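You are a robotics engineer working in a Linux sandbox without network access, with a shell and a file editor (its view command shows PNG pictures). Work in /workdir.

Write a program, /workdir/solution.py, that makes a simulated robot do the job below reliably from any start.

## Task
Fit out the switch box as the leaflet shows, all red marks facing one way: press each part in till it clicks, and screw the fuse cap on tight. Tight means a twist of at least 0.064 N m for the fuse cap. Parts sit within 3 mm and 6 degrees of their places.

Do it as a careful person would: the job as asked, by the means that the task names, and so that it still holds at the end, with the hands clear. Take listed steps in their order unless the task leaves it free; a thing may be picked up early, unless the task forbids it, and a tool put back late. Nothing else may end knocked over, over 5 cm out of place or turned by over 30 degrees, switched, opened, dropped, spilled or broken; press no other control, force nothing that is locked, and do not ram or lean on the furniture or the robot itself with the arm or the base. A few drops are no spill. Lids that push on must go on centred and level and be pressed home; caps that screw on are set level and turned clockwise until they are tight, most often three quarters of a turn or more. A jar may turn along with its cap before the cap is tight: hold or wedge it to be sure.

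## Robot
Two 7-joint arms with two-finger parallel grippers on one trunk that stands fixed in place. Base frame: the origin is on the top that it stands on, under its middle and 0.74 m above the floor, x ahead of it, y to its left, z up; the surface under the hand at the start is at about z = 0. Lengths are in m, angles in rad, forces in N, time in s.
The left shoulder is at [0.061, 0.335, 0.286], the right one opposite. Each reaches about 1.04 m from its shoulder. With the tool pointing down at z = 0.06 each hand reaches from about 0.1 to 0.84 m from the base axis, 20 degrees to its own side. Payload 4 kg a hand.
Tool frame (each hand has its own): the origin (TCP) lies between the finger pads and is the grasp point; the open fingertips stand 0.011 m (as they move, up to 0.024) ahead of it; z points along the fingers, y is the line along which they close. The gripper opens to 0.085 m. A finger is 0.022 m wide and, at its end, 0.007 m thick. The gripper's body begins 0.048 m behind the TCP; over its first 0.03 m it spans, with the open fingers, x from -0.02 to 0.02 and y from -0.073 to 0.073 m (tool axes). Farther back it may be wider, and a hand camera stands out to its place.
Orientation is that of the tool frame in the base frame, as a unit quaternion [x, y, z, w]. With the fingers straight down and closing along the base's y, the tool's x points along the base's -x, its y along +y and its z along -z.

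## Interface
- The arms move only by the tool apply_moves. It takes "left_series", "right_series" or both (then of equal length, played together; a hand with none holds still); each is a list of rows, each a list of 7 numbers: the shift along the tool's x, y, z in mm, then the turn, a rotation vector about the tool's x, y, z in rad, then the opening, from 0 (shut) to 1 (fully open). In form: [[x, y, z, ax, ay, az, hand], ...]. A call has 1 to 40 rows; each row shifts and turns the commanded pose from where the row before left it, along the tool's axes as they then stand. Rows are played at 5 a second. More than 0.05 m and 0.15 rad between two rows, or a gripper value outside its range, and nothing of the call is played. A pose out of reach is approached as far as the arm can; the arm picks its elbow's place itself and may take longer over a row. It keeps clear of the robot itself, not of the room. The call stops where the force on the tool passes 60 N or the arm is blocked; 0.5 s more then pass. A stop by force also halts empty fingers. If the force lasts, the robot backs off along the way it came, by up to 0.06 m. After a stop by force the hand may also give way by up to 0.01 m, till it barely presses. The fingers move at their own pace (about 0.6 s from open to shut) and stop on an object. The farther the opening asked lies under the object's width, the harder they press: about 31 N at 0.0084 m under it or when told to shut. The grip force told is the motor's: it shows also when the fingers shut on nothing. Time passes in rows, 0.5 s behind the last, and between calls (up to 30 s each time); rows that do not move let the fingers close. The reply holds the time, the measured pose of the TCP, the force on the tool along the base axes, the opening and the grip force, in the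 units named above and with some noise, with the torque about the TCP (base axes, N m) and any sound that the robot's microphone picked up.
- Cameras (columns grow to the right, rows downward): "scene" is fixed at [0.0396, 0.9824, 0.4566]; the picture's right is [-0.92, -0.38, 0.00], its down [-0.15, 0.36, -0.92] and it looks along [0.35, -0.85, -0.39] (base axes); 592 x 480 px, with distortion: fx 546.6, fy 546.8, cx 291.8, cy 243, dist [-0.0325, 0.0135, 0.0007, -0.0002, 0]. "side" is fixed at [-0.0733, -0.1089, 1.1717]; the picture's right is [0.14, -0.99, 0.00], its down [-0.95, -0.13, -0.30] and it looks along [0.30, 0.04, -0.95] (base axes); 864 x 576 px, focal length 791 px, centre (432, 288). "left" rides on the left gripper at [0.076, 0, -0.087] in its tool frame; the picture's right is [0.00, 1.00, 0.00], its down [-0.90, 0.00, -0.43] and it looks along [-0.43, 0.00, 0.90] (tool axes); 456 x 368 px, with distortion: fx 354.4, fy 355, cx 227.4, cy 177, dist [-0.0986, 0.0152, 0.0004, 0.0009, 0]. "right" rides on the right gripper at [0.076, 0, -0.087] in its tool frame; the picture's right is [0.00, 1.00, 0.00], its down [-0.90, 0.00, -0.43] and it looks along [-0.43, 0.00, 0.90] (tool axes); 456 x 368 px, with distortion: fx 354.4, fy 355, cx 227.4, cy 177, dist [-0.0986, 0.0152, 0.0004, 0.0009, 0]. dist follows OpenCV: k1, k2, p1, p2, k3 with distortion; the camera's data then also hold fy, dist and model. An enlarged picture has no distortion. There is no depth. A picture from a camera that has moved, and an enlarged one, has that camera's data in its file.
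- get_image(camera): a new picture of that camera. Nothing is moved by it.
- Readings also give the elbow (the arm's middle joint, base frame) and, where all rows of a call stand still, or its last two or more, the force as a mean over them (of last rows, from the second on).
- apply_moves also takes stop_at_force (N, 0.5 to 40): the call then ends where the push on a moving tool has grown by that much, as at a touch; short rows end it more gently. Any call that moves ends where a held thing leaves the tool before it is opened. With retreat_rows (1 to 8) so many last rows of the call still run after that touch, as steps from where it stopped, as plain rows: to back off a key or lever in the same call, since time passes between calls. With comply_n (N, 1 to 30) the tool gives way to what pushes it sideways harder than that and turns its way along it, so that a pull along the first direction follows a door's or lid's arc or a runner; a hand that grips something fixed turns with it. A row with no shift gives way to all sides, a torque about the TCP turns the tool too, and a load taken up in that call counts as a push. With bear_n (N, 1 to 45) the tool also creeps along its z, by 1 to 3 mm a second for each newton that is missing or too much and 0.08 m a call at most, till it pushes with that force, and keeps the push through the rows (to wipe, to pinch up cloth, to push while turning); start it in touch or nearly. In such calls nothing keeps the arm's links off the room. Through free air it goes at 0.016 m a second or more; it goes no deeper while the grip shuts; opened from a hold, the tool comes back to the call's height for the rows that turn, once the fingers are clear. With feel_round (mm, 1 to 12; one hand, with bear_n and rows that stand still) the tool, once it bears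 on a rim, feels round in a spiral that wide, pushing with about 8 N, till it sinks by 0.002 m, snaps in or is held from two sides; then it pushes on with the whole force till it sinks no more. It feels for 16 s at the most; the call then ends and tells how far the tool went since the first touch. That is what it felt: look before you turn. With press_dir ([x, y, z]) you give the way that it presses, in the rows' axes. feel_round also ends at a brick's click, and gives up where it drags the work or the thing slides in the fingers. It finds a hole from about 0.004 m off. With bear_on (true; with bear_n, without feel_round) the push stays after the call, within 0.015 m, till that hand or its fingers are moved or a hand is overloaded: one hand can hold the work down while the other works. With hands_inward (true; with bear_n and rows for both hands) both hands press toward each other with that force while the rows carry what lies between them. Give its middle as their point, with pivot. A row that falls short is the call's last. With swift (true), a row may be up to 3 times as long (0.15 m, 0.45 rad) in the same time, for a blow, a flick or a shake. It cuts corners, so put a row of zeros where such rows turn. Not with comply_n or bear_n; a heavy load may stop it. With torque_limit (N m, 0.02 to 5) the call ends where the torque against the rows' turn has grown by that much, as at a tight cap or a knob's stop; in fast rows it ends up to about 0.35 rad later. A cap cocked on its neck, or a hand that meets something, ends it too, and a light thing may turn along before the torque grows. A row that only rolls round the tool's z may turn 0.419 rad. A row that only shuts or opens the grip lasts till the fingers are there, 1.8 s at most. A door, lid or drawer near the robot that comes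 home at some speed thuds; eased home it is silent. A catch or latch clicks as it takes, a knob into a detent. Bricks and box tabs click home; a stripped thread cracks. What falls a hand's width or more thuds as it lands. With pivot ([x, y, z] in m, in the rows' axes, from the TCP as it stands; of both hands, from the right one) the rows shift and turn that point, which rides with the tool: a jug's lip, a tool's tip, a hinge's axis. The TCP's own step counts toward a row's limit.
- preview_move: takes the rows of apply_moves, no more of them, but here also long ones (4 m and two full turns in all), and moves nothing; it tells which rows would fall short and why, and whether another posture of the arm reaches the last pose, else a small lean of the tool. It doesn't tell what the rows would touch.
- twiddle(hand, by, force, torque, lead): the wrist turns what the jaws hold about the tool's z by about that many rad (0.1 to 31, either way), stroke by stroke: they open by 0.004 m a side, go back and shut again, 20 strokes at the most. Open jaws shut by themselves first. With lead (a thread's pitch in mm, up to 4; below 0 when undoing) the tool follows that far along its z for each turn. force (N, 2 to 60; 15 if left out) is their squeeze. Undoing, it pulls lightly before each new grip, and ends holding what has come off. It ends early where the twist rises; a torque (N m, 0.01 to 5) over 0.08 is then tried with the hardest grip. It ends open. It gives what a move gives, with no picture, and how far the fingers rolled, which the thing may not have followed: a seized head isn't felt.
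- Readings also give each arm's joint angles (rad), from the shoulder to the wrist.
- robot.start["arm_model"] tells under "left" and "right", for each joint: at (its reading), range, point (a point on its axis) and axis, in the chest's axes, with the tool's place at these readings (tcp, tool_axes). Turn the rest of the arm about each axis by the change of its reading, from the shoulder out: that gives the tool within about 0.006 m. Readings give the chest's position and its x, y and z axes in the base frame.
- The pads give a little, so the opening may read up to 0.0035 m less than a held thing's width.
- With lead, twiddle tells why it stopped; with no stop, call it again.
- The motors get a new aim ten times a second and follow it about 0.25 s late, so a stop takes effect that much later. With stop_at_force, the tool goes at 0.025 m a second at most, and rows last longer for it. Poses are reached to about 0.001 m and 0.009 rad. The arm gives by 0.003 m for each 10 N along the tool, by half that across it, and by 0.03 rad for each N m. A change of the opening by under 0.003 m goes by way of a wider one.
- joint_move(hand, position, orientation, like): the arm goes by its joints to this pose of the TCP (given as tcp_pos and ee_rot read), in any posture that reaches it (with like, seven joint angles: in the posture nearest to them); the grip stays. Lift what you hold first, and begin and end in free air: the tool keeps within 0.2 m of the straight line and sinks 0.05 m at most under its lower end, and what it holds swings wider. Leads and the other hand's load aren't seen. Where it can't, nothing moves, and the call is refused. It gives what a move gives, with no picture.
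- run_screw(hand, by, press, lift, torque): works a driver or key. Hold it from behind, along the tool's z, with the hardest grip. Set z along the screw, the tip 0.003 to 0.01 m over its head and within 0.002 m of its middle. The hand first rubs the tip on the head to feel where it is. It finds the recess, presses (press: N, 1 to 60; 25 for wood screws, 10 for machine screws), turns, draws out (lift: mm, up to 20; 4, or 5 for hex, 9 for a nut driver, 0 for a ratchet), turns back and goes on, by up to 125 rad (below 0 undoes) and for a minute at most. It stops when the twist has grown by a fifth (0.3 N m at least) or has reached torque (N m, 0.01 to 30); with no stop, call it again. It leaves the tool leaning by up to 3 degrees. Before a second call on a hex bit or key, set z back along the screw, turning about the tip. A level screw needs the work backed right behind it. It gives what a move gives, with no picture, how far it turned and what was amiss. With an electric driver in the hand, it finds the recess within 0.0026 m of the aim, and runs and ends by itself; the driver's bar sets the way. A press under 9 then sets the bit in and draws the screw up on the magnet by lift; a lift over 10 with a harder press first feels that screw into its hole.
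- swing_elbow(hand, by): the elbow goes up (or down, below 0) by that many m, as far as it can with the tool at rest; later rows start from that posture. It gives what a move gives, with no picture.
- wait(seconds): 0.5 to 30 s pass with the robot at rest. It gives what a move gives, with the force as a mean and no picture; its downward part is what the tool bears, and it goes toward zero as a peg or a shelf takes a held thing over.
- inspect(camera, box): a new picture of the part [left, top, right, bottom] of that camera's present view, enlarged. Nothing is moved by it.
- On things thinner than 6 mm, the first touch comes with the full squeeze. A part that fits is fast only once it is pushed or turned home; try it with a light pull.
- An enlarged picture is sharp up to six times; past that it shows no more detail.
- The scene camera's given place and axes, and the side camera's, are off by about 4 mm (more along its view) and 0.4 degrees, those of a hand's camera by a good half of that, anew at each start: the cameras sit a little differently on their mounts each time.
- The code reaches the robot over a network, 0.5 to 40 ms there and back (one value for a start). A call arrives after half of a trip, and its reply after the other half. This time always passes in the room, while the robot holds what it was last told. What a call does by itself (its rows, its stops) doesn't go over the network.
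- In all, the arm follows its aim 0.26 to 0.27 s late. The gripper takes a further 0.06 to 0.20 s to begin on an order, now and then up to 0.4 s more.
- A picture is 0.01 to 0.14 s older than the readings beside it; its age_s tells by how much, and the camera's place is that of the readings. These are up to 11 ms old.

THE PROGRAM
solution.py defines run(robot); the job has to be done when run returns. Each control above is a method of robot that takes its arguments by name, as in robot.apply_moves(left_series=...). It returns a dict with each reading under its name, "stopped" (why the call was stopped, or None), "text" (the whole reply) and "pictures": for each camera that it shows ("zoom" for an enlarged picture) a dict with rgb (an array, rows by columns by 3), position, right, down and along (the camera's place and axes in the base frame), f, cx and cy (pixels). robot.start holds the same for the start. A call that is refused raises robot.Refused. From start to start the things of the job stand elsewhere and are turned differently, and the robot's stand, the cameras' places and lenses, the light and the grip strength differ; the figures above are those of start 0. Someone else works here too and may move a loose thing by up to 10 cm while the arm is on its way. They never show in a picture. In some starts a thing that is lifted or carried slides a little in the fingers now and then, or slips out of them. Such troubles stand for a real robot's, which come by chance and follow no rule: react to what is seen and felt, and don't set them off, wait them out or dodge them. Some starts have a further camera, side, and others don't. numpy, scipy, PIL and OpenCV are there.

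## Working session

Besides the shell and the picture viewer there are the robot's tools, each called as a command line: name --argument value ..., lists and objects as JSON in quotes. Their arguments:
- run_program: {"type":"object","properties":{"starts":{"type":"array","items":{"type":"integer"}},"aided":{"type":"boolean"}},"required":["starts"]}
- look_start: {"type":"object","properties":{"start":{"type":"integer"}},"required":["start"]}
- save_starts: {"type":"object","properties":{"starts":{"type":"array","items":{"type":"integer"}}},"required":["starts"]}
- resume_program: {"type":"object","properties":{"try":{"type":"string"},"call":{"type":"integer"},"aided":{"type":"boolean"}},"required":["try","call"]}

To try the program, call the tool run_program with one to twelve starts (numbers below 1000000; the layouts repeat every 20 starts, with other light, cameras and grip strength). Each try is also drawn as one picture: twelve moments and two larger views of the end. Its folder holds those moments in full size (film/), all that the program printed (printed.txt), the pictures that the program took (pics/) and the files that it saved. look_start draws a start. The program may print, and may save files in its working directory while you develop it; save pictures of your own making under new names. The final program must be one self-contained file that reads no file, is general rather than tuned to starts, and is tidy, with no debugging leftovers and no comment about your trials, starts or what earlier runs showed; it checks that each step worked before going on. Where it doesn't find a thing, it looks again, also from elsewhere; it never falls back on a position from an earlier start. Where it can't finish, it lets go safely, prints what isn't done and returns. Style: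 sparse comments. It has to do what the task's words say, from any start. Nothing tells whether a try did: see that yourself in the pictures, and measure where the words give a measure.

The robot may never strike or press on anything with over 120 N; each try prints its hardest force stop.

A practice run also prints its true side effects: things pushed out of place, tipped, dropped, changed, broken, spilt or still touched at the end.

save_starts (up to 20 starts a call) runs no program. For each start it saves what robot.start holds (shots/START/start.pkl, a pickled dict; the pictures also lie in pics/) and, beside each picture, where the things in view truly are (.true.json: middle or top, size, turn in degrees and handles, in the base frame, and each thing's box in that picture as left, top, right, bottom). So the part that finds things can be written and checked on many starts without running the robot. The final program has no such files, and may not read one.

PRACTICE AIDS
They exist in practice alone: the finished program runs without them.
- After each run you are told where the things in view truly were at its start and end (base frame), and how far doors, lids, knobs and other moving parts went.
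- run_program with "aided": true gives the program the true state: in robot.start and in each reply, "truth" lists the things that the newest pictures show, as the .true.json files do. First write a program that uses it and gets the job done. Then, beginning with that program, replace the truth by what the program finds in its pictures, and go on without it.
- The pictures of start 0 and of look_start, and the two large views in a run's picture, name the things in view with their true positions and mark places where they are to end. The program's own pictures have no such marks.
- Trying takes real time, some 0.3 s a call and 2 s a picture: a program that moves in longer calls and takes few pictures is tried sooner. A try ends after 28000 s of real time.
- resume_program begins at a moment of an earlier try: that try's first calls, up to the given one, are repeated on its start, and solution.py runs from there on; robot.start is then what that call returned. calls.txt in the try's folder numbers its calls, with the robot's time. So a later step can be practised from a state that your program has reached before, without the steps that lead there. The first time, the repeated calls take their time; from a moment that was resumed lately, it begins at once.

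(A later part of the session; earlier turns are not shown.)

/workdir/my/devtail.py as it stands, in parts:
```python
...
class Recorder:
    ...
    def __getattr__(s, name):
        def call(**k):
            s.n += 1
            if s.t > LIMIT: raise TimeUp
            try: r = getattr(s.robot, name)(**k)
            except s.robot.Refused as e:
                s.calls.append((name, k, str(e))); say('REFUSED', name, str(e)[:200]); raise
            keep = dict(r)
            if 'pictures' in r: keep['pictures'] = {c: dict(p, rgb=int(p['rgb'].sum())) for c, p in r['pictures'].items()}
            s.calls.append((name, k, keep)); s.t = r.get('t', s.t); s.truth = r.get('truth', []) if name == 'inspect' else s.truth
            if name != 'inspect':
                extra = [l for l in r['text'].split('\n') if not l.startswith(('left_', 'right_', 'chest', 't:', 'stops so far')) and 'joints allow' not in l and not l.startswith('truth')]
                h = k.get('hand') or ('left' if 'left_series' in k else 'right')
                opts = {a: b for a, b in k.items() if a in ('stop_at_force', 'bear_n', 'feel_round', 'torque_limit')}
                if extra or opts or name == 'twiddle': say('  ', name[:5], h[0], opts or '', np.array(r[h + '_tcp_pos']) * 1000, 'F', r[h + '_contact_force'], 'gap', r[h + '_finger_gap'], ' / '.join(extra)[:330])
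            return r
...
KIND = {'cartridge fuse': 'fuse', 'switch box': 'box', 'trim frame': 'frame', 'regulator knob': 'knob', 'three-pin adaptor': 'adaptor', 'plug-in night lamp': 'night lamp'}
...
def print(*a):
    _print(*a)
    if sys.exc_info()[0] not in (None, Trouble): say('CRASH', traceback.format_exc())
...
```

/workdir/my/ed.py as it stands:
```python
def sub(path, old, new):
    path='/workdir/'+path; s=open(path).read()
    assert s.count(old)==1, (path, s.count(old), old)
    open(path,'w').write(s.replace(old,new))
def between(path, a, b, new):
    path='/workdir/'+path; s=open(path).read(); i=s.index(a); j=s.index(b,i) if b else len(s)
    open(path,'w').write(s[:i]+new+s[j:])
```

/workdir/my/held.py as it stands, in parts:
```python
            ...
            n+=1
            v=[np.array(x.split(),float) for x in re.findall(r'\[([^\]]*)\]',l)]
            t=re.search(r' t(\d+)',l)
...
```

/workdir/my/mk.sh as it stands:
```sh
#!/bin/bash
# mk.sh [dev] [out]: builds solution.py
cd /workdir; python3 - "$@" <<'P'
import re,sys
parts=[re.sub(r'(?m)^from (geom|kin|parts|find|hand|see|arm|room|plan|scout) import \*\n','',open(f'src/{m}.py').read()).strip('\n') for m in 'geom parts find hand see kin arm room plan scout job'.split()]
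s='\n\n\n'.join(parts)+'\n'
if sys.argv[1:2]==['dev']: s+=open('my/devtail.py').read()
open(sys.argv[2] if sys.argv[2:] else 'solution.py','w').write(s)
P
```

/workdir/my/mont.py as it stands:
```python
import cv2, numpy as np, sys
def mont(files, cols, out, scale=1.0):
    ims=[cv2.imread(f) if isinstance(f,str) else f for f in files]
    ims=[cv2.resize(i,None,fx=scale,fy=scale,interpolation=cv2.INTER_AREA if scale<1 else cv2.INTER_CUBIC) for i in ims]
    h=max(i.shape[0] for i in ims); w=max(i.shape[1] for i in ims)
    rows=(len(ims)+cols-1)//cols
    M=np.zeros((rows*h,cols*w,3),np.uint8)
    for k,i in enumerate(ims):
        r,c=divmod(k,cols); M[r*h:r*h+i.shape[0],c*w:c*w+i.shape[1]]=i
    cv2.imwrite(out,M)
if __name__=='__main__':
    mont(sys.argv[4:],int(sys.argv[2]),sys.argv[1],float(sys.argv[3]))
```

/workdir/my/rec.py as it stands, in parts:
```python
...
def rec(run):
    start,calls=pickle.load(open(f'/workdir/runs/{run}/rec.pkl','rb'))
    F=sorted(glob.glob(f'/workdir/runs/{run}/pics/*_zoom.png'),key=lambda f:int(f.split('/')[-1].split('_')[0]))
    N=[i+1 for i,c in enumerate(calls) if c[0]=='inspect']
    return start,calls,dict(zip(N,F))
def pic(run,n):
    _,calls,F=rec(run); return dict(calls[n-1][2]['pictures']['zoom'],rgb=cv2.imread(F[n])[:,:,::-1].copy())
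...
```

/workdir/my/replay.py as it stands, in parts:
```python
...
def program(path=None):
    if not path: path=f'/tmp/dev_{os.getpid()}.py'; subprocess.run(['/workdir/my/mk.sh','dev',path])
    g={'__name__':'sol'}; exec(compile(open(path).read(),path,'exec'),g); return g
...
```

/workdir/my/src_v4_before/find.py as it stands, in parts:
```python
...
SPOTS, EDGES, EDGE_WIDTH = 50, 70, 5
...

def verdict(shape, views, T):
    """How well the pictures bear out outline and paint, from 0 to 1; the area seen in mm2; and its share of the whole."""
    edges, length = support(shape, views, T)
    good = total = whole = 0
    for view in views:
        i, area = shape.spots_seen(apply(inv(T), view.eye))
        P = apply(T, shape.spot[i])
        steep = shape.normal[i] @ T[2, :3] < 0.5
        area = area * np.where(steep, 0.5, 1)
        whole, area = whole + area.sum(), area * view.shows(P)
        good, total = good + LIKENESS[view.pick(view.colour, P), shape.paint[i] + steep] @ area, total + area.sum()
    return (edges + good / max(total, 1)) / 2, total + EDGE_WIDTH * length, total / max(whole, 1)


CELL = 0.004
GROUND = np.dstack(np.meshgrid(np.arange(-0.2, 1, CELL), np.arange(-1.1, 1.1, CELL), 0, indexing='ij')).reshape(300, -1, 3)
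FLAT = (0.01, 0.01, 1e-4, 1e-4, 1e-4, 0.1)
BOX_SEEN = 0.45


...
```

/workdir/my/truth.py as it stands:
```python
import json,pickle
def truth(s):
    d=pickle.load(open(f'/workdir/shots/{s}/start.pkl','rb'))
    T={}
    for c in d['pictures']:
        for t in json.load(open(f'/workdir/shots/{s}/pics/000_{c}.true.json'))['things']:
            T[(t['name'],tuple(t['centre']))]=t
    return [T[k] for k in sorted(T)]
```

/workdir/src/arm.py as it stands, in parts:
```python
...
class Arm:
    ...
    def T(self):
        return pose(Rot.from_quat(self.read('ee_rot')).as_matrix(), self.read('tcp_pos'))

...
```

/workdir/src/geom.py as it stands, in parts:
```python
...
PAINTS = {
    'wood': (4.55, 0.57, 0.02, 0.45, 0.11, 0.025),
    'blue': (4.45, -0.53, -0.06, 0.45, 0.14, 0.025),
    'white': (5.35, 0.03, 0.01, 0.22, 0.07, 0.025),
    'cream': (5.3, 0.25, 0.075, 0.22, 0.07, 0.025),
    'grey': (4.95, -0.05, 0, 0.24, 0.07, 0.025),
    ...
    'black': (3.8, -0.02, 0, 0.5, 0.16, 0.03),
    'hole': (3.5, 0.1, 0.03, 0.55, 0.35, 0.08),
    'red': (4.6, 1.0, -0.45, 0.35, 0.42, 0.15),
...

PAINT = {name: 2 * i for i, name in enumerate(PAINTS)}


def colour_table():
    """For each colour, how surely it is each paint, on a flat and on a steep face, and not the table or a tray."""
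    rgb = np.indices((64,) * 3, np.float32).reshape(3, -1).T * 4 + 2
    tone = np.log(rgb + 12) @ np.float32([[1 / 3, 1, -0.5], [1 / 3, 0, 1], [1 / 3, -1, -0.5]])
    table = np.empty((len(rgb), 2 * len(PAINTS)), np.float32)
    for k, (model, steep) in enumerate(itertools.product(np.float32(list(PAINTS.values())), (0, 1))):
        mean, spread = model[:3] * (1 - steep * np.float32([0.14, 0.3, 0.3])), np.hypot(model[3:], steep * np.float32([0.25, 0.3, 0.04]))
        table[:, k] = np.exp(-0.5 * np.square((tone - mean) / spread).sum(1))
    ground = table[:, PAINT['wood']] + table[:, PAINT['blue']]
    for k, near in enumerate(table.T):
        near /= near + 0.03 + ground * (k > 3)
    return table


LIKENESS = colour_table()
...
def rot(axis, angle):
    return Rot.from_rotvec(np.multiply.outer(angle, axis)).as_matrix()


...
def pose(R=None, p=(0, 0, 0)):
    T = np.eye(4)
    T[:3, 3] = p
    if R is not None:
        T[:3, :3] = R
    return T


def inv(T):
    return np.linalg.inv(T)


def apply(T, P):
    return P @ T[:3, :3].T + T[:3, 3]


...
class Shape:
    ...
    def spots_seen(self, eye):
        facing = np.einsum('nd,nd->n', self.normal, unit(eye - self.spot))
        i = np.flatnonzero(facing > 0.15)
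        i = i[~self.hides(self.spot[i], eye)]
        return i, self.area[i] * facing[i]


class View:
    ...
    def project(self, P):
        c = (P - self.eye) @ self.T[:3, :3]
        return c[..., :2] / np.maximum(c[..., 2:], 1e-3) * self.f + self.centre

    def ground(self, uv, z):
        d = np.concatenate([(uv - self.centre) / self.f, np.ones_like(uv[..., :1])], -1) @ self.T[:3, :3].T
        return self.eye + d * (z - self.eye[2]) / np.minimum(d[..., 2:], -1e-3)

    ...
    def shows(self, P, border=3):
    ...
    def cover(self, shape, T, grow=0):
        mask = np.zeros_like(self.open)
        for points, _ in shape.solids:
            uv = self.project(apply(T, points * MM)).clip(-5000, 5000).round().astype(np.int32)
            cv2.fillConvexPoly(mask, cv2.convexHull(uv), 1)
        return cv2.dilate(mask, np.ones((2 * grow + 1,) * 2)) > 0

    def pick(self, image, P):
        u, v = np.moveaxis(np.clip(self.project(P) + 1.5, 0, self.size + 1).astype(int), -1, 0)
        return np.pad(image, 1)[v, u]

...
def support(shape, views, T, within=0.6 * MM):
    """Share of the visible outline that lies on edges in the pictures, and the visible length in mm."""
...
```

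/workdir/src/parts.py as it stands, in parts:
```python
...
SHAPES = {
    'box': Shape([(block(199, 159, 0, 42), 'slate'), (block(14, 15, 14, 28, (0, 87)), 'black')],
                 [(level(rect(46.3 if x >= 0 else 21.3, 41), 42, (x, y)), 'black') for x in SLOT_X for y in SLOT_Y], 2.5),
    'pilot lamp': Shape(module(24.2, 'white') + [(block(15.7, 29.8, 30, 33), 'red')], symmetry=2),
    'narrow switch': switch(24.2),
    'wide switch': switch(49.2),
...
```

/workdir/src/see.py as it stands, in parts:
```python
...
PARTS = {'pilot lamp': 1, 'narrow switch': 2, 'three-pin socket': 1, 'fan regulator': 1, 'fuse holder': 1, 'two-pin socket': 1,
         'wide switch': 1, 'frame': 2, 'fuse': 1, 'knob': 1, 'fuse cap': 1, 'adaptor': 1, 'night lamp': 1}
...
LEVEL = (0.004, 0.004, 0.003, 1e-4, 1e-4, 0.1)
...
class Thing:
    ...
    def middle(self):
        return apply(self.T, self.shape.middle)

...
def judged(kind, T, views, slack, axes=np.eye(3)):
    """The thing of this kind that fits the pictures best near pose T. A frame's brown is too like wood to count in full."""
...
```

View /workdir/runs/027_start60/film.png

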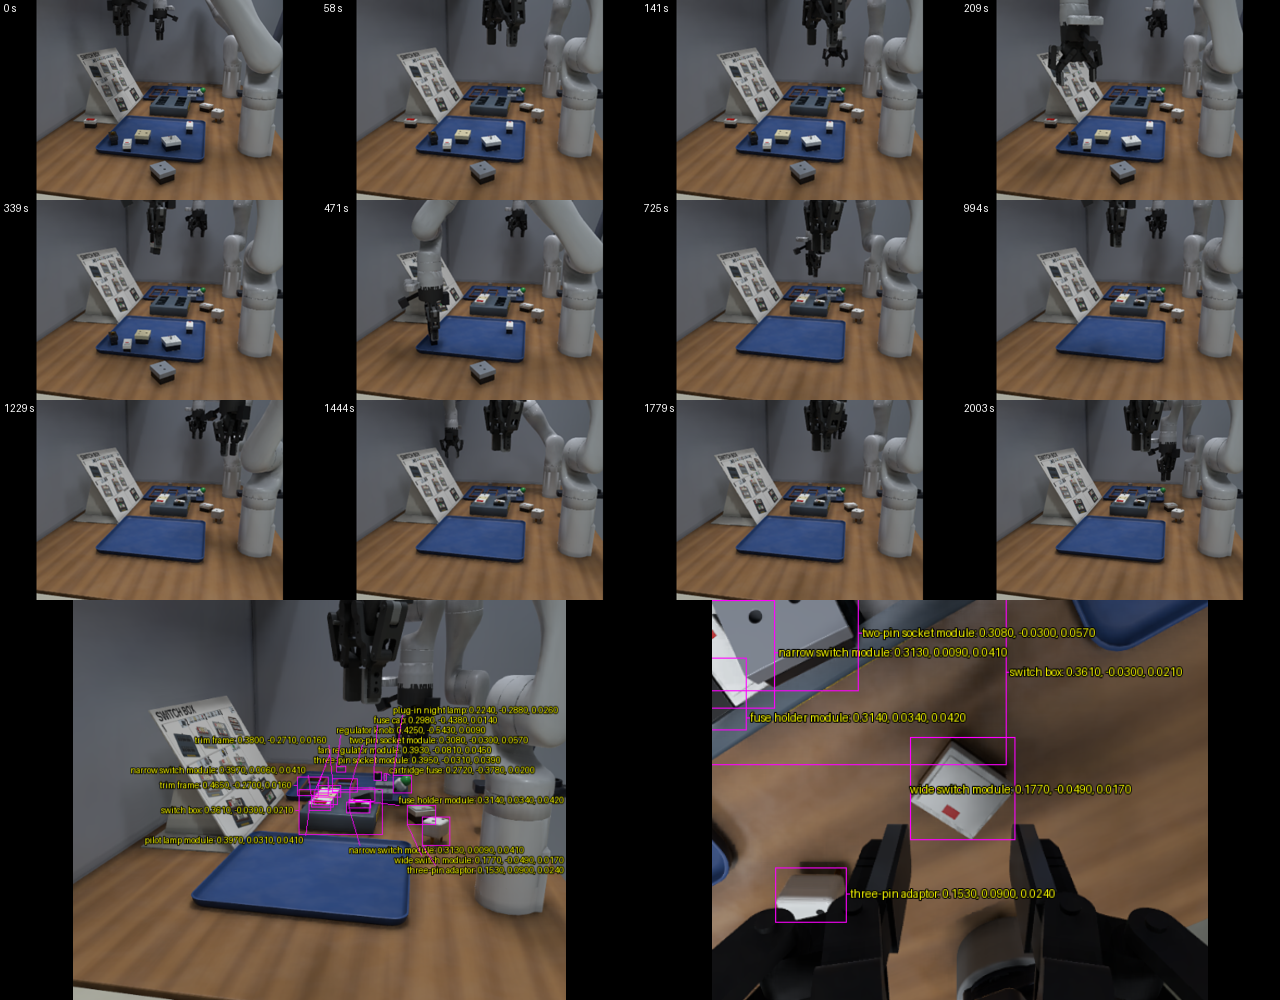

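```bash
cd /workdir && sed -n '107,123p;207,232p' runs/027_start60/log.txt | cut -c1-190; echo ...; awk '$1>=862 && $1<=925' runs/027_start60/log.txt | grep -v -E "fit 0\.[0-4]" | cut -c1-170; awk '$1>=40 && $1<=138' runs/027_start60/log.txt | grep -v -E "fit 0\.[0-4]" | cut -c1-130 | grep -E "wide|visit" | head -30
```

```text
 138  306.3 == pilot lamp
 138  306.3 plan direct left cost 0.5 lean 8 goal [397.2  31.8  23.6]
 142  327.6 see pilot lamp mid [623.9 242.6  16.5] yaw 92.3 tilt 0.0 fit 0.92 v1 SURE
 142  327.6 examined pilot lamp -> [-0.1 -0.6 -0. ] [ 0.  -0.   0.4]
 146  332.8    apply l {'stop_at_force': 5} [623.9 244.9  42.1] F [0.0, -1.2, 0.2] gap 0.0652 
 148  335.2 pick True gap 45.2
 151  343.5 box [ 0.4 -0.2 -0. ] [ 0.  -0.  -0.1] sup 0.90 1105
 153  344.9 box [-0.1 -0.1  0. ] [0.  0.  0.1] sup 0.79 760
 154  345.7 over [-0.4  0.2 25.3] [-0. -0. -0.] true [0.9 0.1 6.6] t0
 155  347.3    apply l {'stop_at_force': 3} [396.5  28.8  86.1] F [0.5, 0.1, -0.2] gap 0.0452 
 156  349.8    apply l {'bear_n': 6} [396.6  28.5  72.8] F [0.0, -0.2, 3.5] gap 0.0452 
 157  351.6    apply l {'bear_n': 12} [396.8  28.4  67.8] F [0.7, -1.6, 7.8] gap 0.0452 
 158  353.3    apply l {'bear_n': 18} [396.9  28.4  66.3] F [-1.4, 1.5, 18.1] gap 0.0452 heard: snap
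 158  353.3 in True True [0.6 0.3 0.3] [0.  0.2 0. ]
 159  354.7    apply l {'bear_n': 3} [396.9  28.5  66.3] F [1.5, -2.0, 2.9] gap 0.0452 
 163  358.1 seated True [-0.1  0.2  0.1] [-0.  -0.3 -0. ] fit 0.79
 163  358.1 done pilot lamp (-62.5, 42, 24) clicks 1
 276  535.6 == two-pin socket
 276  535.6 plan direct left cost 0.4 lean 0 goal [311.5 -27.5  24. ]
 280  547.1 see two-pin socket mid [307.2 522.2  15. ] yaw 130.7 tilt 0.0 fit 0.96 v1 SURE
 280  547.1 examined two-pin socket -> [-0.2  0.7 -0. ] [ 0.  0. -0.]
 284  552.5    apply l {'stop_at_force': 5} [307.  522.   42.3] F [0.4, 0.0, -0.5] gap 0.0652 
 286  555.2 pick True gap 44.7
 287  560.1    joint l  [314.8 -24.7 167. ] F [-0.5, 0.2, -0.4] gap 0.0352 stopped (left hand): the held thing left the tool; the commanded pose is now the measured one
 287  560.1 TROUBLE the two-pin socket slipped out of the fingers
 287  560.1 DOUBT [314.9 -24.7 139.6]
 287  560.1 == two-pin socket
 288  561.6 visit left [240.  20.   0.] 0.34
 290  561.6 see fuse cap mid [218.9 135.   17.9] yaw 35.6 tilt 126.2 fit 0.28 v1 
 291  561.6 see knob mid [290.7 129.2  12.3] yaw -84.8 tilt 0.0 fit 0.06 v1 
 292  561.6 see adaptor mid [180.  258.9  24. ] yaw -157.4 tilt 0.0 fit 0.26 v1 
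 293  566.0 visit left [284. 124.   0.] 0.34
 295  566.0 see fuse cap mid [291.5 123.   13.6] yaw -12.9 tilt 116.6 fit 0.44 v1 
 296  566.0 see fuse cap mid [381.5 134.7  18. ] yaw 10.9 tilt 67.5 fit 0.11 v1 
 297  570.6 visit left [ 304. -156.    0.] 0.34
 299  570.6 see fuse cap mid [ 216.8 -183.5   15.6] yaw -101.2 tilt 94.4 fit 0.18 v1 
 300  570.6 see knob mid [ 214.4 -194.4   19.2] yaw 92.5 tilt 88.1 fit 0.19 v1 
 301  570.6 see knob mid [ 215.3 -259.5   19.1] yaw -67.4 tilt 88.0 fit 0.28 v1 
 302  570.6 see fuse cap mid [ 285.6 -274.4   15.8] yaw -3.6 tilt 84.9 fit 0.08 v1 
 303  570.6 see fuse cap mid [ 266.  -146.2   13.1] yaw 4.1 tilt 108.2 fit 0.12 v1 
 304  570.6 see fuse cap mid [ 240.6 -205.1   17. ] yaw -22.8 tilt 76.3 fit 0.15 v1 
 305  577.7 visit left [476. -92.   0.] 0.34
 307  577.7 see fuse cap mid [ 407.9 -144.2   12.7] yaw -3.4 tilt 78.7 fit 0.51 v1 
...
 862 1462.1 seek ['two-pin socket', 'wide switch', 'frame', 'fuse', 'knob', 'fuse cap', 'adaptor', 'night lamp'] 10 parts
 862 1462.1 TROUBLE no two-pin socket was found
 862 1462.1 == two-pin socket
 863 1465.3 visit left [ 465.2 -268.6   16. ] 0.3
 864 1465.3 see frame mid [ 466.  -269.1   16. ] yaw -88.9 tilt 0.0 fit 0.88 v1 SURE
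 864 1465.3 examined frame -> [ 0.4  0.8 -0. ] [ 0.  -0.   0.1]
 873 1485.3 visit right [ 425.1 -542.5    8.3] 0.25
 874 1485.3 see knob mid [ 425.4 -543.     8.3] yaw 38.7 tilt 0.0 fit 0.78 v1 
 874 1485.3 see knob mid [ 425.2 -542.7    8.3] yaw 38.6 tilt 0.0 fit 0.81 v2 SURE
 874 1485.3 examined knob -> [-0.  -0.2  0. ] [ 0.  -0.   0.2]
 878 1493.2 visit right [195.7 -36.   17. ] 0.25
 879 1493.2 see two-pin socket mid [195.7 -35.2  15. ] yaw 150.4 tilt 0.0 fit 0.85 v1 SURE
 879 1493.2 examined wide switch -> [-0.4  0.7  0. ] [  0.    0.  179.8]
 882 1499.5 visit right [ 298.1 -437.6   14. ] 0.25
 883 1499.5 see fuse cap mid [ 298.2 -437.8   14. ] yaw -4.3 tilt 0.0 fit 0.85 v1 SURE
 883 1499.5 examined fuse cap -> [ 0.1 -0.2  0. ] [0.  0.  0.4]
 885 1502.2 visit right [ 380.1 -270.    16. ] 0.3
 886 1502.2 see frame mid [ 379.9 -270.    16. ] yaw -89.0 tilt 0.0 fit 0.85 v1 SURE
 886 1502.2 examined frame -> [ 0.  -0.1 -0. ] [-0. -0. -0.]
 888 1504.5 visit right [ 271.9 -377.5   19.9] 0.25
 889 1504.5 see fuse mid [ 271.9 -377.2   19.9] yaw -89.0 tilt 0.0 fit 0.77 v1 
 889 1504.5 see fuse mid [ 271.9 -377.5   19.8] yaw -88.4 tilt 0.0 fit 0.74 v3 SURE
 889 1504.5 examined fuse -> [-0.  0. -0.] [ 0.  -0.  -0.4]
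 891 1511.7 visit right [153.8  90.1  24. ] 0.25
 892 1511.7 see adaptor mid [153.3  90.5  24. ] yaw -29.8 tilt 0.0 fit 0.64 v1 
 892 1511.7 see adaptor mid [153.8  90.3  24. ] yaw -29.8 tilt 0.0 fit 0.68 v3 SURE
 892 1511.7 examined adaptor -> [-0.   0.2 -0. ] [-0.  -0.   0.1]
 899 1521.5 visit right [ 223.2 -287.3   26.6] 0.25
 900 1521.5 see night lamp mid [ 223.6 -287.1   27.1] yaw 86.9 tilt 46.1 fit 0.62 v1 
 900 1521.5 see night lamp mid [ 223.4 -287.3   27.4] yaw 87.0 tilt 45.7 fit 0.59 v3 
 900 1521.5 examined night lamp -> [-0.1 -0.7  0.4] [0.2 0.3 1.5]
 906 1531.6 visit right [ 223.4 -287.3   27.4] 0.25
 907 1531.6 see night lamp mid [ 222.4 -286.9   25.7] yaw 86.5 tilt 52.0 fit 0.85 v1 
 907 1531.6 see night lamp mid [ 223.6 -287.5   27.2] yaw 86.9 tilt 45.9 fit 0.64 v3 SURE
 907 1531.6 examined night lamp -> [-0.1 -0.1 -0.4] [-0.2 -0.2 -0.4]
 911 1531.6 seek ['wide switch'] 10 parts
 911 1531.6 plan direct right cost 0.1 lean 0 goal [311.5 -27.5  24. ]
 914 1546.1 see two-pin socket mid [195.5 -35.1  15. ] yaw 150.4 tilt 0.0 fit 0.83 v1 SURE
 914 1546.1 examined two-pin socket -> [ 0.2  0.  -0. ] [-0.  -0.  -0.1]
 916 1546.1 see fuse cap mid [166.3 -12.6  12.6] yaw 68.3 tilt 103.0 fit 0.53 v1 
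 920 1552.3    apply r {'stop_at_force': 5} [195.4 -35.4  42.5] F [0.2, 0.2, 0.5] gap 0.0651 
 922 1555.4    apply r  [195.3 -35.5 168.6] F [-0.6, -0.3, 0.1] gap 0.0349 stopped in row 5 (right hand): the held thing left the tool; the commanded pose is now the meas
 922 1555.4 TROUBLE the two-pin socket slipped out of the fingers
 922 1555.4 DOUBT [195.4 -35.4 141.1]
 922 1555.4 == two-pin socket
 923 1556.8 visit right [208. -48.   0.] 0.34
 925 1556.8 see wide switch mid [176.7 -48.2  17. ] yaw 23.6 tilt 0.0 fit 0.86 v1 SURE
  42  125.0 visit right [ 272.3 -374.7   19.8] 0.25
  46  134.3 visit right [ 273.1 -377.2   19.9] 0.25
  56  149.3 visit right [ 380.4 -269.8   16. ] 0.3
  60  152.7 visit right [ 465.4 -268.2   16. ] 0.3
  64  160.3 visit left [308. 508.   0.] 0.34
  69  165.4 visit left [318.1 371.9  21. ] 0.25
  73  169.9 visit left [257.4 229.6  21. ] 0.25
  77  174.4 visit left [200. -28.   0.] 0.34
  79  174.4 see wide switch mid [195.7 -36.   17. ] yaw -29.4 tilt 0.0 fit 0.84 v1 SURE
  83  186.2 visit left [152.8  90.9  24. ] 0.25
  86  198.6 visit left [153.8  90.3  24. ] 0.25
  89  206.8 visit left [620. 240.   0.] 0.34
  92  209.2 visit left [500. 368.   0.] 0.34
  97  219.5 visit right [ 428. -520.    0.] 0.34
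 104  230.0 visit right [ 580. -436.    0.] 0.34
 108  235.8 visit right [ 212. -268.    0.] 0.34
 114  251.8 visit left [204. 332.   0.] 0.34
 118  258.1 visit right [ 231.6 -297.8   19.3] 0.25
 122  264.4 visit right [ 223.3 -284.8   32. ] 0.25
 127  277.6 visit right [ 222.6 -287.2   25.6] 0.25
 136  306.3 visit left [ 222.4 -287.1   25.9] 0.25
```

```bash
cd /workdir && cat my/rec.py; export OMP_NUM_THREADS=1; python3 my/rec.py 027_start60 4 0.6 879 914 79 900 907 128 137 307; grep -h '"name": "plug' -A12 shots/0/pics/000_side.true.json | tr -d '\n ' | cut -c1-400; python3 - <<'E'
import sys; sys.path.insert(0,'my')
from truth import truth
for s in range(20):
    print(s,[(t['name'][:14],t['tilt']) for t in truth(s) if t.get('tilt',0)>0 and 'leaf' not in t['name']])
E
```

```text
# rec.py RUN cols scale call...: montage of the pictures of these calls (a-b for ranges) in /tmp/m.png
import sys,pickle,glob,cv2,functools,numpy as np
sys.path.insert(0,'/workdir/my')
from mont import mont
@functools.lru_cache(None)
def rec(run):
    start,calls=pickle.load(open(f'/workdir/runs/{run}/rec.pkl','rb'))
    F=sorted(glob.glob(f'/workdir/runs/{run}/pics/*_zoom.png'),key=lambda f:int(f.split('/')[-1].split('_')[0]))
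    N=[i+1 for i,c in enumerate(calls) if c[0]=='inspect']
    return start,calls,dict(zip(N,F))
def pic(run,n):
    _,calls,F=rec(run); return dict(calls[n-1][2]['pictures']['zoom'],rgb=cv2.imread(F[n])[:,:,::-1].copy())
if __name__=='__main__':
    F=rec(sys.argv[1])[2]; ims=[]
    for a in sys.argv[4:]:
        lo,hi=(map(int,a.split('-')) if '-' in a else (int(a),)*2)
        for n in range(lo,hi+1):
            if n in F:
                im=cv2.imread(F[n]); k=min(1,400/im.shape[0]); im=cv2.resize(im,None,fx=k,fy=k); cv2.putText(im,str(n),(5,25),0,0.8,(0,255,255),2); ims.append(im)
    mont(ims,int(sys.argv[2]),'/tmp/m.png',float(sys.argv[3]))
{"time_s":0.0,"things":[{"name":"cartridgefuse","centre":[0.272,-0.378,0.02],"size":[0.006,0.006,0.032],"yaw":-89.0,"tilt":0,"foot_top_z":[0.004,0.036],"box":[637,316,645,324]},{"name":"switchbox","centre":[0.361,-0.03,0.021],"size":[0.2,0.176,0.042],"yaw":-92.0,"tilt":0,"foot_top_z":[0.0,0.042],"box":[344,180,490,303]},{"name":"pilotlampmodule","centre":[0.623,0.242,0.017],"size":[0.024,0.045,0.0
0 [('plug-in night ', 47)]
1 [('plug-in night ', 38)]
2 []
3 [('plug-in night ', 12), ('three-pin adap', 9)]
4 []
5 [('plug-in night ', 90), ('three-pin adap', 90)]
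6 []
7 []
8 []
9 []
10 []
11 []
12 []
13 [('three-pin adap', 10)]
14 []
15 [('narrow switch ', 84)]
16 []
17 [('plug-in night ', 90)]
18 [('narrow switch ', 84), ('three-pin adap', 11)]
19 []
```

View /tmp/m.png

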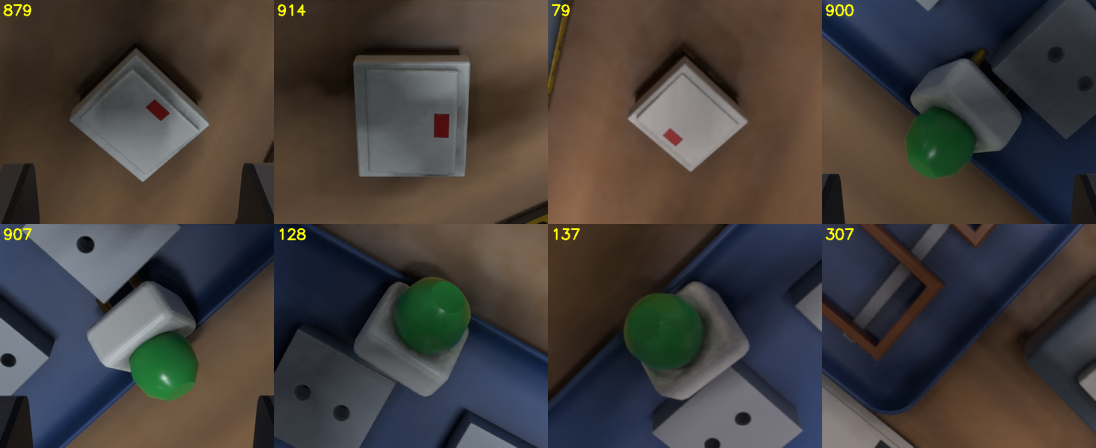

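```bash
cd /workdir/my && cat > t41.py <<'E'
# which kind wins at the true place of each part seen whole and close
import sys,pickle,re
from replay import *
import rec as R
def views(run,g):
    "views of a run with blockers of the gripper only; truth list"
    start,calls,F=R.rec(run); mounts={}
    for l in open(f'/workdir/runs/{run}/log.txt'):
        if ' calib ' in l:
            v=[np.array(x.split(),float) for x in re.findall(r'\[([^\]]*)\]',l)]; mounts[l.split()[3]]=g['pose'](g['Rot'].from_rotvec(np.radians(v[1])).as_matrix(),v[0]/1000)
    for n in F:
        name,k,r=calls[n-1]; h=k['camera']
        if h not in mounts: continue
        def make(n=n,r=r,h=h):
            v=g['View'](R.pic(run,n),mounts[h]); T=g['pose'](g['Rot'].from_quat(r[h+'_ee_rot']).as_matrix(),r[h+'_tcp_pos'])
            v.blockers=[(g['gripper'](r[h+'_finger_gap'],False),T,0.001)]; v.open[v.cover(*v.blockers[0][:2],int(v.f/100))]=0; return v
        yield n,k,r,make
if __name__=='__main__':
    g=program(); globals().update({k:v for k,v in g.items() if not k.startswith('__')})
    name=lambda t:KIND.get(t['name'],t['name'].replace(' module',''))
    out=[]
    for run in sys.argv[1:]:
      for n,k,r,make in views(run,g):
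        if k['box'][2]-k['box'][0]>300 or n<42: continue
        v=None
        for t in r.get('truth',[]):
            kind=name(t)
            if kind not in PARTS or t['tilt']>1 or t['centre'][2]>0.03 or kind in('frame','fuse'): continue
            v=v or make(); Rm=rot(Z,np.radians(t['yaw'])); T=pose(Rm,np.array(t['centre'])-Rm@SHAPES[kind].middle)
            if np.linalg.norm(v.project(np.array(t['centre']))/v.size-0.5)>0.15: continue
            res=[]
            for kk in PARTS:
                if kk in('frame','fuse'): continue
                for a in range(4 if SHAPES[kk].symmetry==1 else 2 if SHAPES[kk].symmetry==2 else 1):
                    top=t['centre'][2]+SHAPES[kind].middle[2]; z=T[2,3]+2*SHAPES[kk].middle[2]
                    p=v.ground(v.project(np.r_[t['centre'][:2],top]),z); p[2]=T[2,3]
                    j=judged(kk,pose(Rm@rot(Z,a*np.pi/2),p),[v],LEVEL); res.append((j.worth,kk,a,j.fit))
            good=[x for x in res if x[1]==kind and x[2]==0][0]; bad=max(x for x in res if x is not good)
            print(run[-2:],n,kind,'fit %.2f worth %.0f'%(good[3],good[0]),'| rival',bad[1],bad[2],'fit %.2f worth %.0f'%(bad[3],bad[0]),'  <<<<' if bad[0]>0.7*good[0] else '')
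E
export OMP_NUM_THREADS=1 OPENBLAS_NUM_THREADS=1; time python3 t41.py 027_start60 > /tmp/a.txt; wc -l /tmp/a.txt; awk '{k=$3$4; c[k]++; if (c[k]<=4) print}' /tmp/a.txt | sort -k3,4 | head -60
```

```text
0 /tmp/a.txtTraceback (most recent call last):
  File "/workdir/my/t41.py", line 29, in <module>
    v=v or make(); Rm=rot(Z,np.radians(t['yaw'])); T=pose(Rm,np.array(t['centre'])-Rm@SHAPES[kind].middle)
           ~~~~^^
  File "/workdir/my/t41.py", line 15, in make
    v=g['View'](R.pic(run,n),mounts[h]); T=g['pose'](g['Rot'].from_quat(r[h+'_ee_rot']).as_matrix(),r[h+'_tcp_pos'])
                                                                        ~^^^^^^^^^^^^^
KeyError: 'right_ee_rot'

real	0m0.995s
user	0m0.757s
sys	0m0.182s
```

```bash
cd /workdir/my && python3 - <<'E'
from ed import *
sub('my/t41.py','''    for n in F:
        name,k,r=calls[n-1]; h=k['camera']
''','''    now=dict(start)
    for n,(name,k,r) in enumerate(calls,1):
        if isinstance(r,dict): now.update(r)
        if n not in F: continue
        r=dict(now); h=k['camera']
''')
E
export OMP_NUM_THREADS=1 OPENBLAS_NUM_THREADS=1; time python3 t41.py 027_start60 > /tmp/a.txt; wc -l /tmp/a.txt; awk '{k=$3$4; c[k]++; if (c[k]<=4) print}' /tmp/a.txt | sort -k3,4 | head -60
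```

```text
28 /tmp/a.txt
60 84 adaptor fit 0.84 worth 906 | rival adaptor 1 fit 0.67 worth 369 
60 87 adaptor fit 0.86 worth 931 | rival adaptor 2 fit 0.69 worth 430 
60 892 adaptor fit 0.78 worth 725 | rival adaptor 2 fit 0.63 worth 254 
60 210 fan regulator fit 0.96 worth 1641 | rival fan regulator 2 fit 0.87 worth 1305   <<<<
60 70 fan regulator fit 0.93 worth 1639 | rival fan regulator 2 fit 0.85 worth 1304   <<<<
60 49 fuse cap fit 0.78 worth 248 | rival knob 2 fit 0.10 worth -610 
60 50 fuse cap fit 0.84 worth 312 | rival knob 2 fit 0.14 worth -562 
60 543 fuse cap fit 0.77 worth 244 | rival knob 1 fit 0.16 worth -528 
60 741 fuse cap fit 0.86 worth 360 | rival knob 0 fit 0.16 worth -553 
60 232 fuse holder fit 0.84 worth 834 | rival fuse cap 0 fit 0.30 worth -271 
60 95 fuse holder fit 0.86 worth 789 | rival fuse cap 0 fit 0.39 worth -173 
60 100 knob fit 0.84 worth 397 | rival knob 3 fit 0.67 worth 159 
60 874 knob fit 0.79 worth 321 | rival knob 2 fit 0.67 worth 162 
60 166 narrow switch fit 0.93 worth 1256 | rival narrow switch 2 fit 0.79 worth 792 
60 256 narrow switch fit 0.76 worth 715 | rival narrow switch 2 fit 0.64 worth 283 
60 67 narrow switch fit 0.92 worth 1363 | rival narrow switch 2 fit 0.71 worth 599 
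60 74 narrow switch fit 0.82 worth 792 | rival narrow switch 2 fit 0.64 worth 267 
60 142 pilot lamp fit 0.93 worth 1105 | rival narrow switch 0 fit 0.66 worth 358 
60 91 pilot lamp fit 0.84 worth 954 | rival narrow switch 0 fit 0.58 worth 98 
60 189 three-pin socket fit 0.93 worth 1572 | rival three-pin socket 2 fit 0.78 worth 951 
60 94 three-pin socket fit 0.94 worth 1655 | rival three-pin socket 2 fit 0.79 worth 1034 
60 280 two-pin socket fit 0.96 worth 1599 | rival adaptor 3 fit 0.69 worth 433 
60 66 two-pin socket fit 0.95 worth 1763 | rival wide switch 2 fit 0.61 worth 334 
60 79 wide switch fit 0.84 worth 1623 | rival wide switch 2 fit 0.79 worth 1348   <<<<
60 879 wide switch fit 0.66 worth 620 | rival two-pin socket 1 fit 0.70 worth 668   <<<<
60 914 wide switch fit 0.60 worth 224 | rival two-pin socket 0 fit 0.75 worth 761   <<<<
60 925 wide switch fit 0.87 worth 1730 | rival wide switch 2 fit 0.77 worth 1178 
real	0m11.233s
user	0m10.787s
sys	0m0.384s
```

```bash
cd /workdir/my && python3 - <<'E'
from ed import *
G='src/geom.py'
sub(G,'''        table[:, k] = np.exp(-0.5 * np.square((tone - mean) / spread).sum(1))
''','''        off = (tone - mean) / spread
        off[:, 0] *= np.where((off[:, 0] < 0) & (mean[0] > 4.5) & (k > 3), SHADE, 1)
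        table[:, k] = np.exp(-0.5 * np.square(off).sum(1))
''')
sub(G,"PAINT = {name: 2 * i for i, name in enumerate(PAINTS)}\n","PAINT = {name: 2 * i for i, name in enumerate(PAINTS)}\n# How much it counts that a light paint shows darker than it is, as in the hand's shadow.\nSHADE = 0.65\n")
between('src/find.py','def verdict','CELL =','''def verdict(shape, views, T):
    """How well the pictures bear out outline, paint and marks, from 0 to 1; the area seen in mm2; and its share of the whole."""
    edges, length = support(shape, views, T)
    seen, whole = [], 0
    for view in views:
        i, area = shape.spots_seen(apply(inv(T), view.eye))
        P = apply(T, shape.spot[i])
        steep = shape.normal[i] @ T[2, :3] < 0.5
        area = area * np.where(steep, 0.5, 1)
        whole += area.sum()
        seen.append((area * view.shows(P), LIKENESS[view.pick(view.colour, P), shape.paint[i] + steep], shape.paint[i]))
    area, likeness, paint = map(np.concatenate, zip(*seen))
    marks = area * np.isin(paint, [PAINT[name] for name in ('red', 'yellow', 'hole')])
    lacking = max(1 - 2 * (marks @ likeness + 5) / (marks.sum() + 10), 0)
    fit = (edges + area @ likeness / max(area.sum(), 1)) / 2 * (1 - 0.25 * lacking)
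    return fit, area.sum() + EDGE_WIDTH * length, area.sum() / max(whole, 1)


''')
E
export OMP_NUM_THREADS=1 OPENBLAS_NUM_THREADS=1; time python3 t41.py 027_start60 > /tmp/a.txt; wc -l /tmp/a.txt; awk '{k=$3$4; c[k]++; if (c[k]<=4) print}' /tmp/a.txt | sort -k3,4 | head -60
```

```text
28 /tmp/a.txt
60 84 adaptor fit 0.87 worth 1002 | rival adaptor 1 fit 0.69 worth 432 
60 87 adaptor fit 0.89 worth 1021 | rival adaptor 2 fit 0.67 worth 348 
60 892 adaptor fit 0.86 worth 949 | rival adaptor 2 fit 0.69 worth 423 
60 210 fan regulator fit 0.96 worth 1673 | rival fan regulator 2 fit 0.71 worth 630 
60 70 fan regulator fit 0.93 worth 1655 | rival fan regulator 2 fit 0.69 worth 610 
60 49 fuse cap fit 0.78 worth 250 | rival knob 1 fit 0.10 worth -624 
60 50 fuse cap fit 0.84 worth 313 | rival knob 2 fit 0.12 worth -587 
60 543 fuse cap fit 0.78 worth 248 | rival knob 1 fit 0.14 worth -566 
60 741 fuse cap fit 0.87 worth 361 | rival knob 0 fit 0.14 worth -580 
60 232 fuse holder fit 0.81 worth 746 | rival fuse cap 0 fit 0.27 worth -304 
60 95 fuse holder fit 0.86 worth 790 | rival fuse cap 0 fit 0.34 worth -227 
60 100 knob fit 0.85 worth 417 | rival knob 3 fit 0.52 worth -36 
60 874 knob fit 0.86 worth 417 | rival knob 2 fit 0.55 worth -5 
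60 166 narrow switch fit 0.93 worth 1276 | rival narrow switch 2 fit 0.61 worth 196 
60 256 narrow switch fit 0.85 worth 994 | rival fuse holder 0 fit 0.62 worth 193 
60 67 narrow switch fit 0.93 worth 1377 | rival narrow switch 2 fit 0.55 worth 3 
60 74 narrow switch fit 0.86 worth 891 | rival narrow switch 2 fit 0.52 worth -90 
60 142 pilot lamp fit 0.93 worth 1119 | rival narrow switch 0 fit 0.66 worth 361 
60 91 pilot lamp fit 0.86 worth 1007 | rival narrow switch 0 fit 0.58 worth 121 
60 189 three-pin socket fit 0.93 worth 1611 | rival three-pin socket 2 fit 0.68 worth 536 
60 94 three-pin socket fit 0.94 worth 1656 | rival three-pin socket 2 fit 0.64 worth 377 
60 280 two-pin socket fit 0.96 worth 1601 | rival adaptor 3 fit 0.73 worth 535 
60 66 two-pin socket fit 0.95 worth 1764 | rival adaptor 1 fit 0.61 worth 172 
60 79 wide switch fit 0.88 worth 1808 | rival two-pin socket 0 fit 0.78 worth 1013 
60 879 wide switch fit 0.80 worth 1380 | rival two-pin socket 1 fit 0.72 worth 748 
60 914 wide switch fit 0.79 worth 1146 | rival two-pin socket 0 fit 0.78 worth 878   <<<<
60 925 wide switch fit 0.91 worth 1981 | rival wide switch 2 fit 0.62 worth 368 
real	0m11.037s
user	0m10.855s
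sys	0m0.175s
```

```bash
cd /workdir/my && python3 - <<'E'
from ed import *
sub('src/geom.py',"'hole': (3.5, 0.1, 0.03, 0.55, 0.35, 0.08)","'hole': (3.5, 0.1, 0.03, 0.4, 0.35, 0.08)")
E
export OMP_NUM_THREADS=1 OPENBLAS_NUM_THREADS=1; time python3 t41.py 027_start60 > /tmp/a.txt; grep -E "socket|adaptor|holder" /tmp/a.txt | sort -k3,4 | head -60; python3 rec.py 027_start60 4 0.8 289 292 294 298 306 311-330 
```

```text
60 84 adaptor fit 0.87 worth 996 | rival adaptor 1 fit 0.59 worth 120 
60 87 adaptor fit 0.89 worth 1017 | rival adaptor 2 fit 0.53 worth -61 
60 892 adaptor fit 0.86 worth 946 | rival adaptor 2 fit 0.54 worth -38 
60 232 fuse holder fit 0.75 worth 575 | rival fuse cap 0 fit 0.27 worth -304 
60 95 fuse holder fit 0.85 worth 766 | rival fuse cap 0 fit 0.34 worth -227 
60 189 three-pin socket fit 0.92 worth 1547 | rival three-pin socket 2 fit 0.59 worth 160 
60 94 three-pin socket fit 0.93 worth 1607 | rival three-pin socket 2 fit 0.60 worth 200 
60 280 two-pin socket fit 0.96 worth 1599 | rival adaptor 3 fit 0.65 worth 312 
60 66 two-pin socket fit 0.95 worth 1762 | rival adaptor 1 fit 0.52 worth -103 
60 879 wide switch fit 0.80 worth 1380 | rival two-pin socket 1 fit 0.59 worth 182 
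60 914 wide switch fit 0.79 worth 1146 | rival two-pin socket 0 fit 0.74 worth 750 
real	0m11.217s
user	0m11.066s
sys	0m0.130s
```

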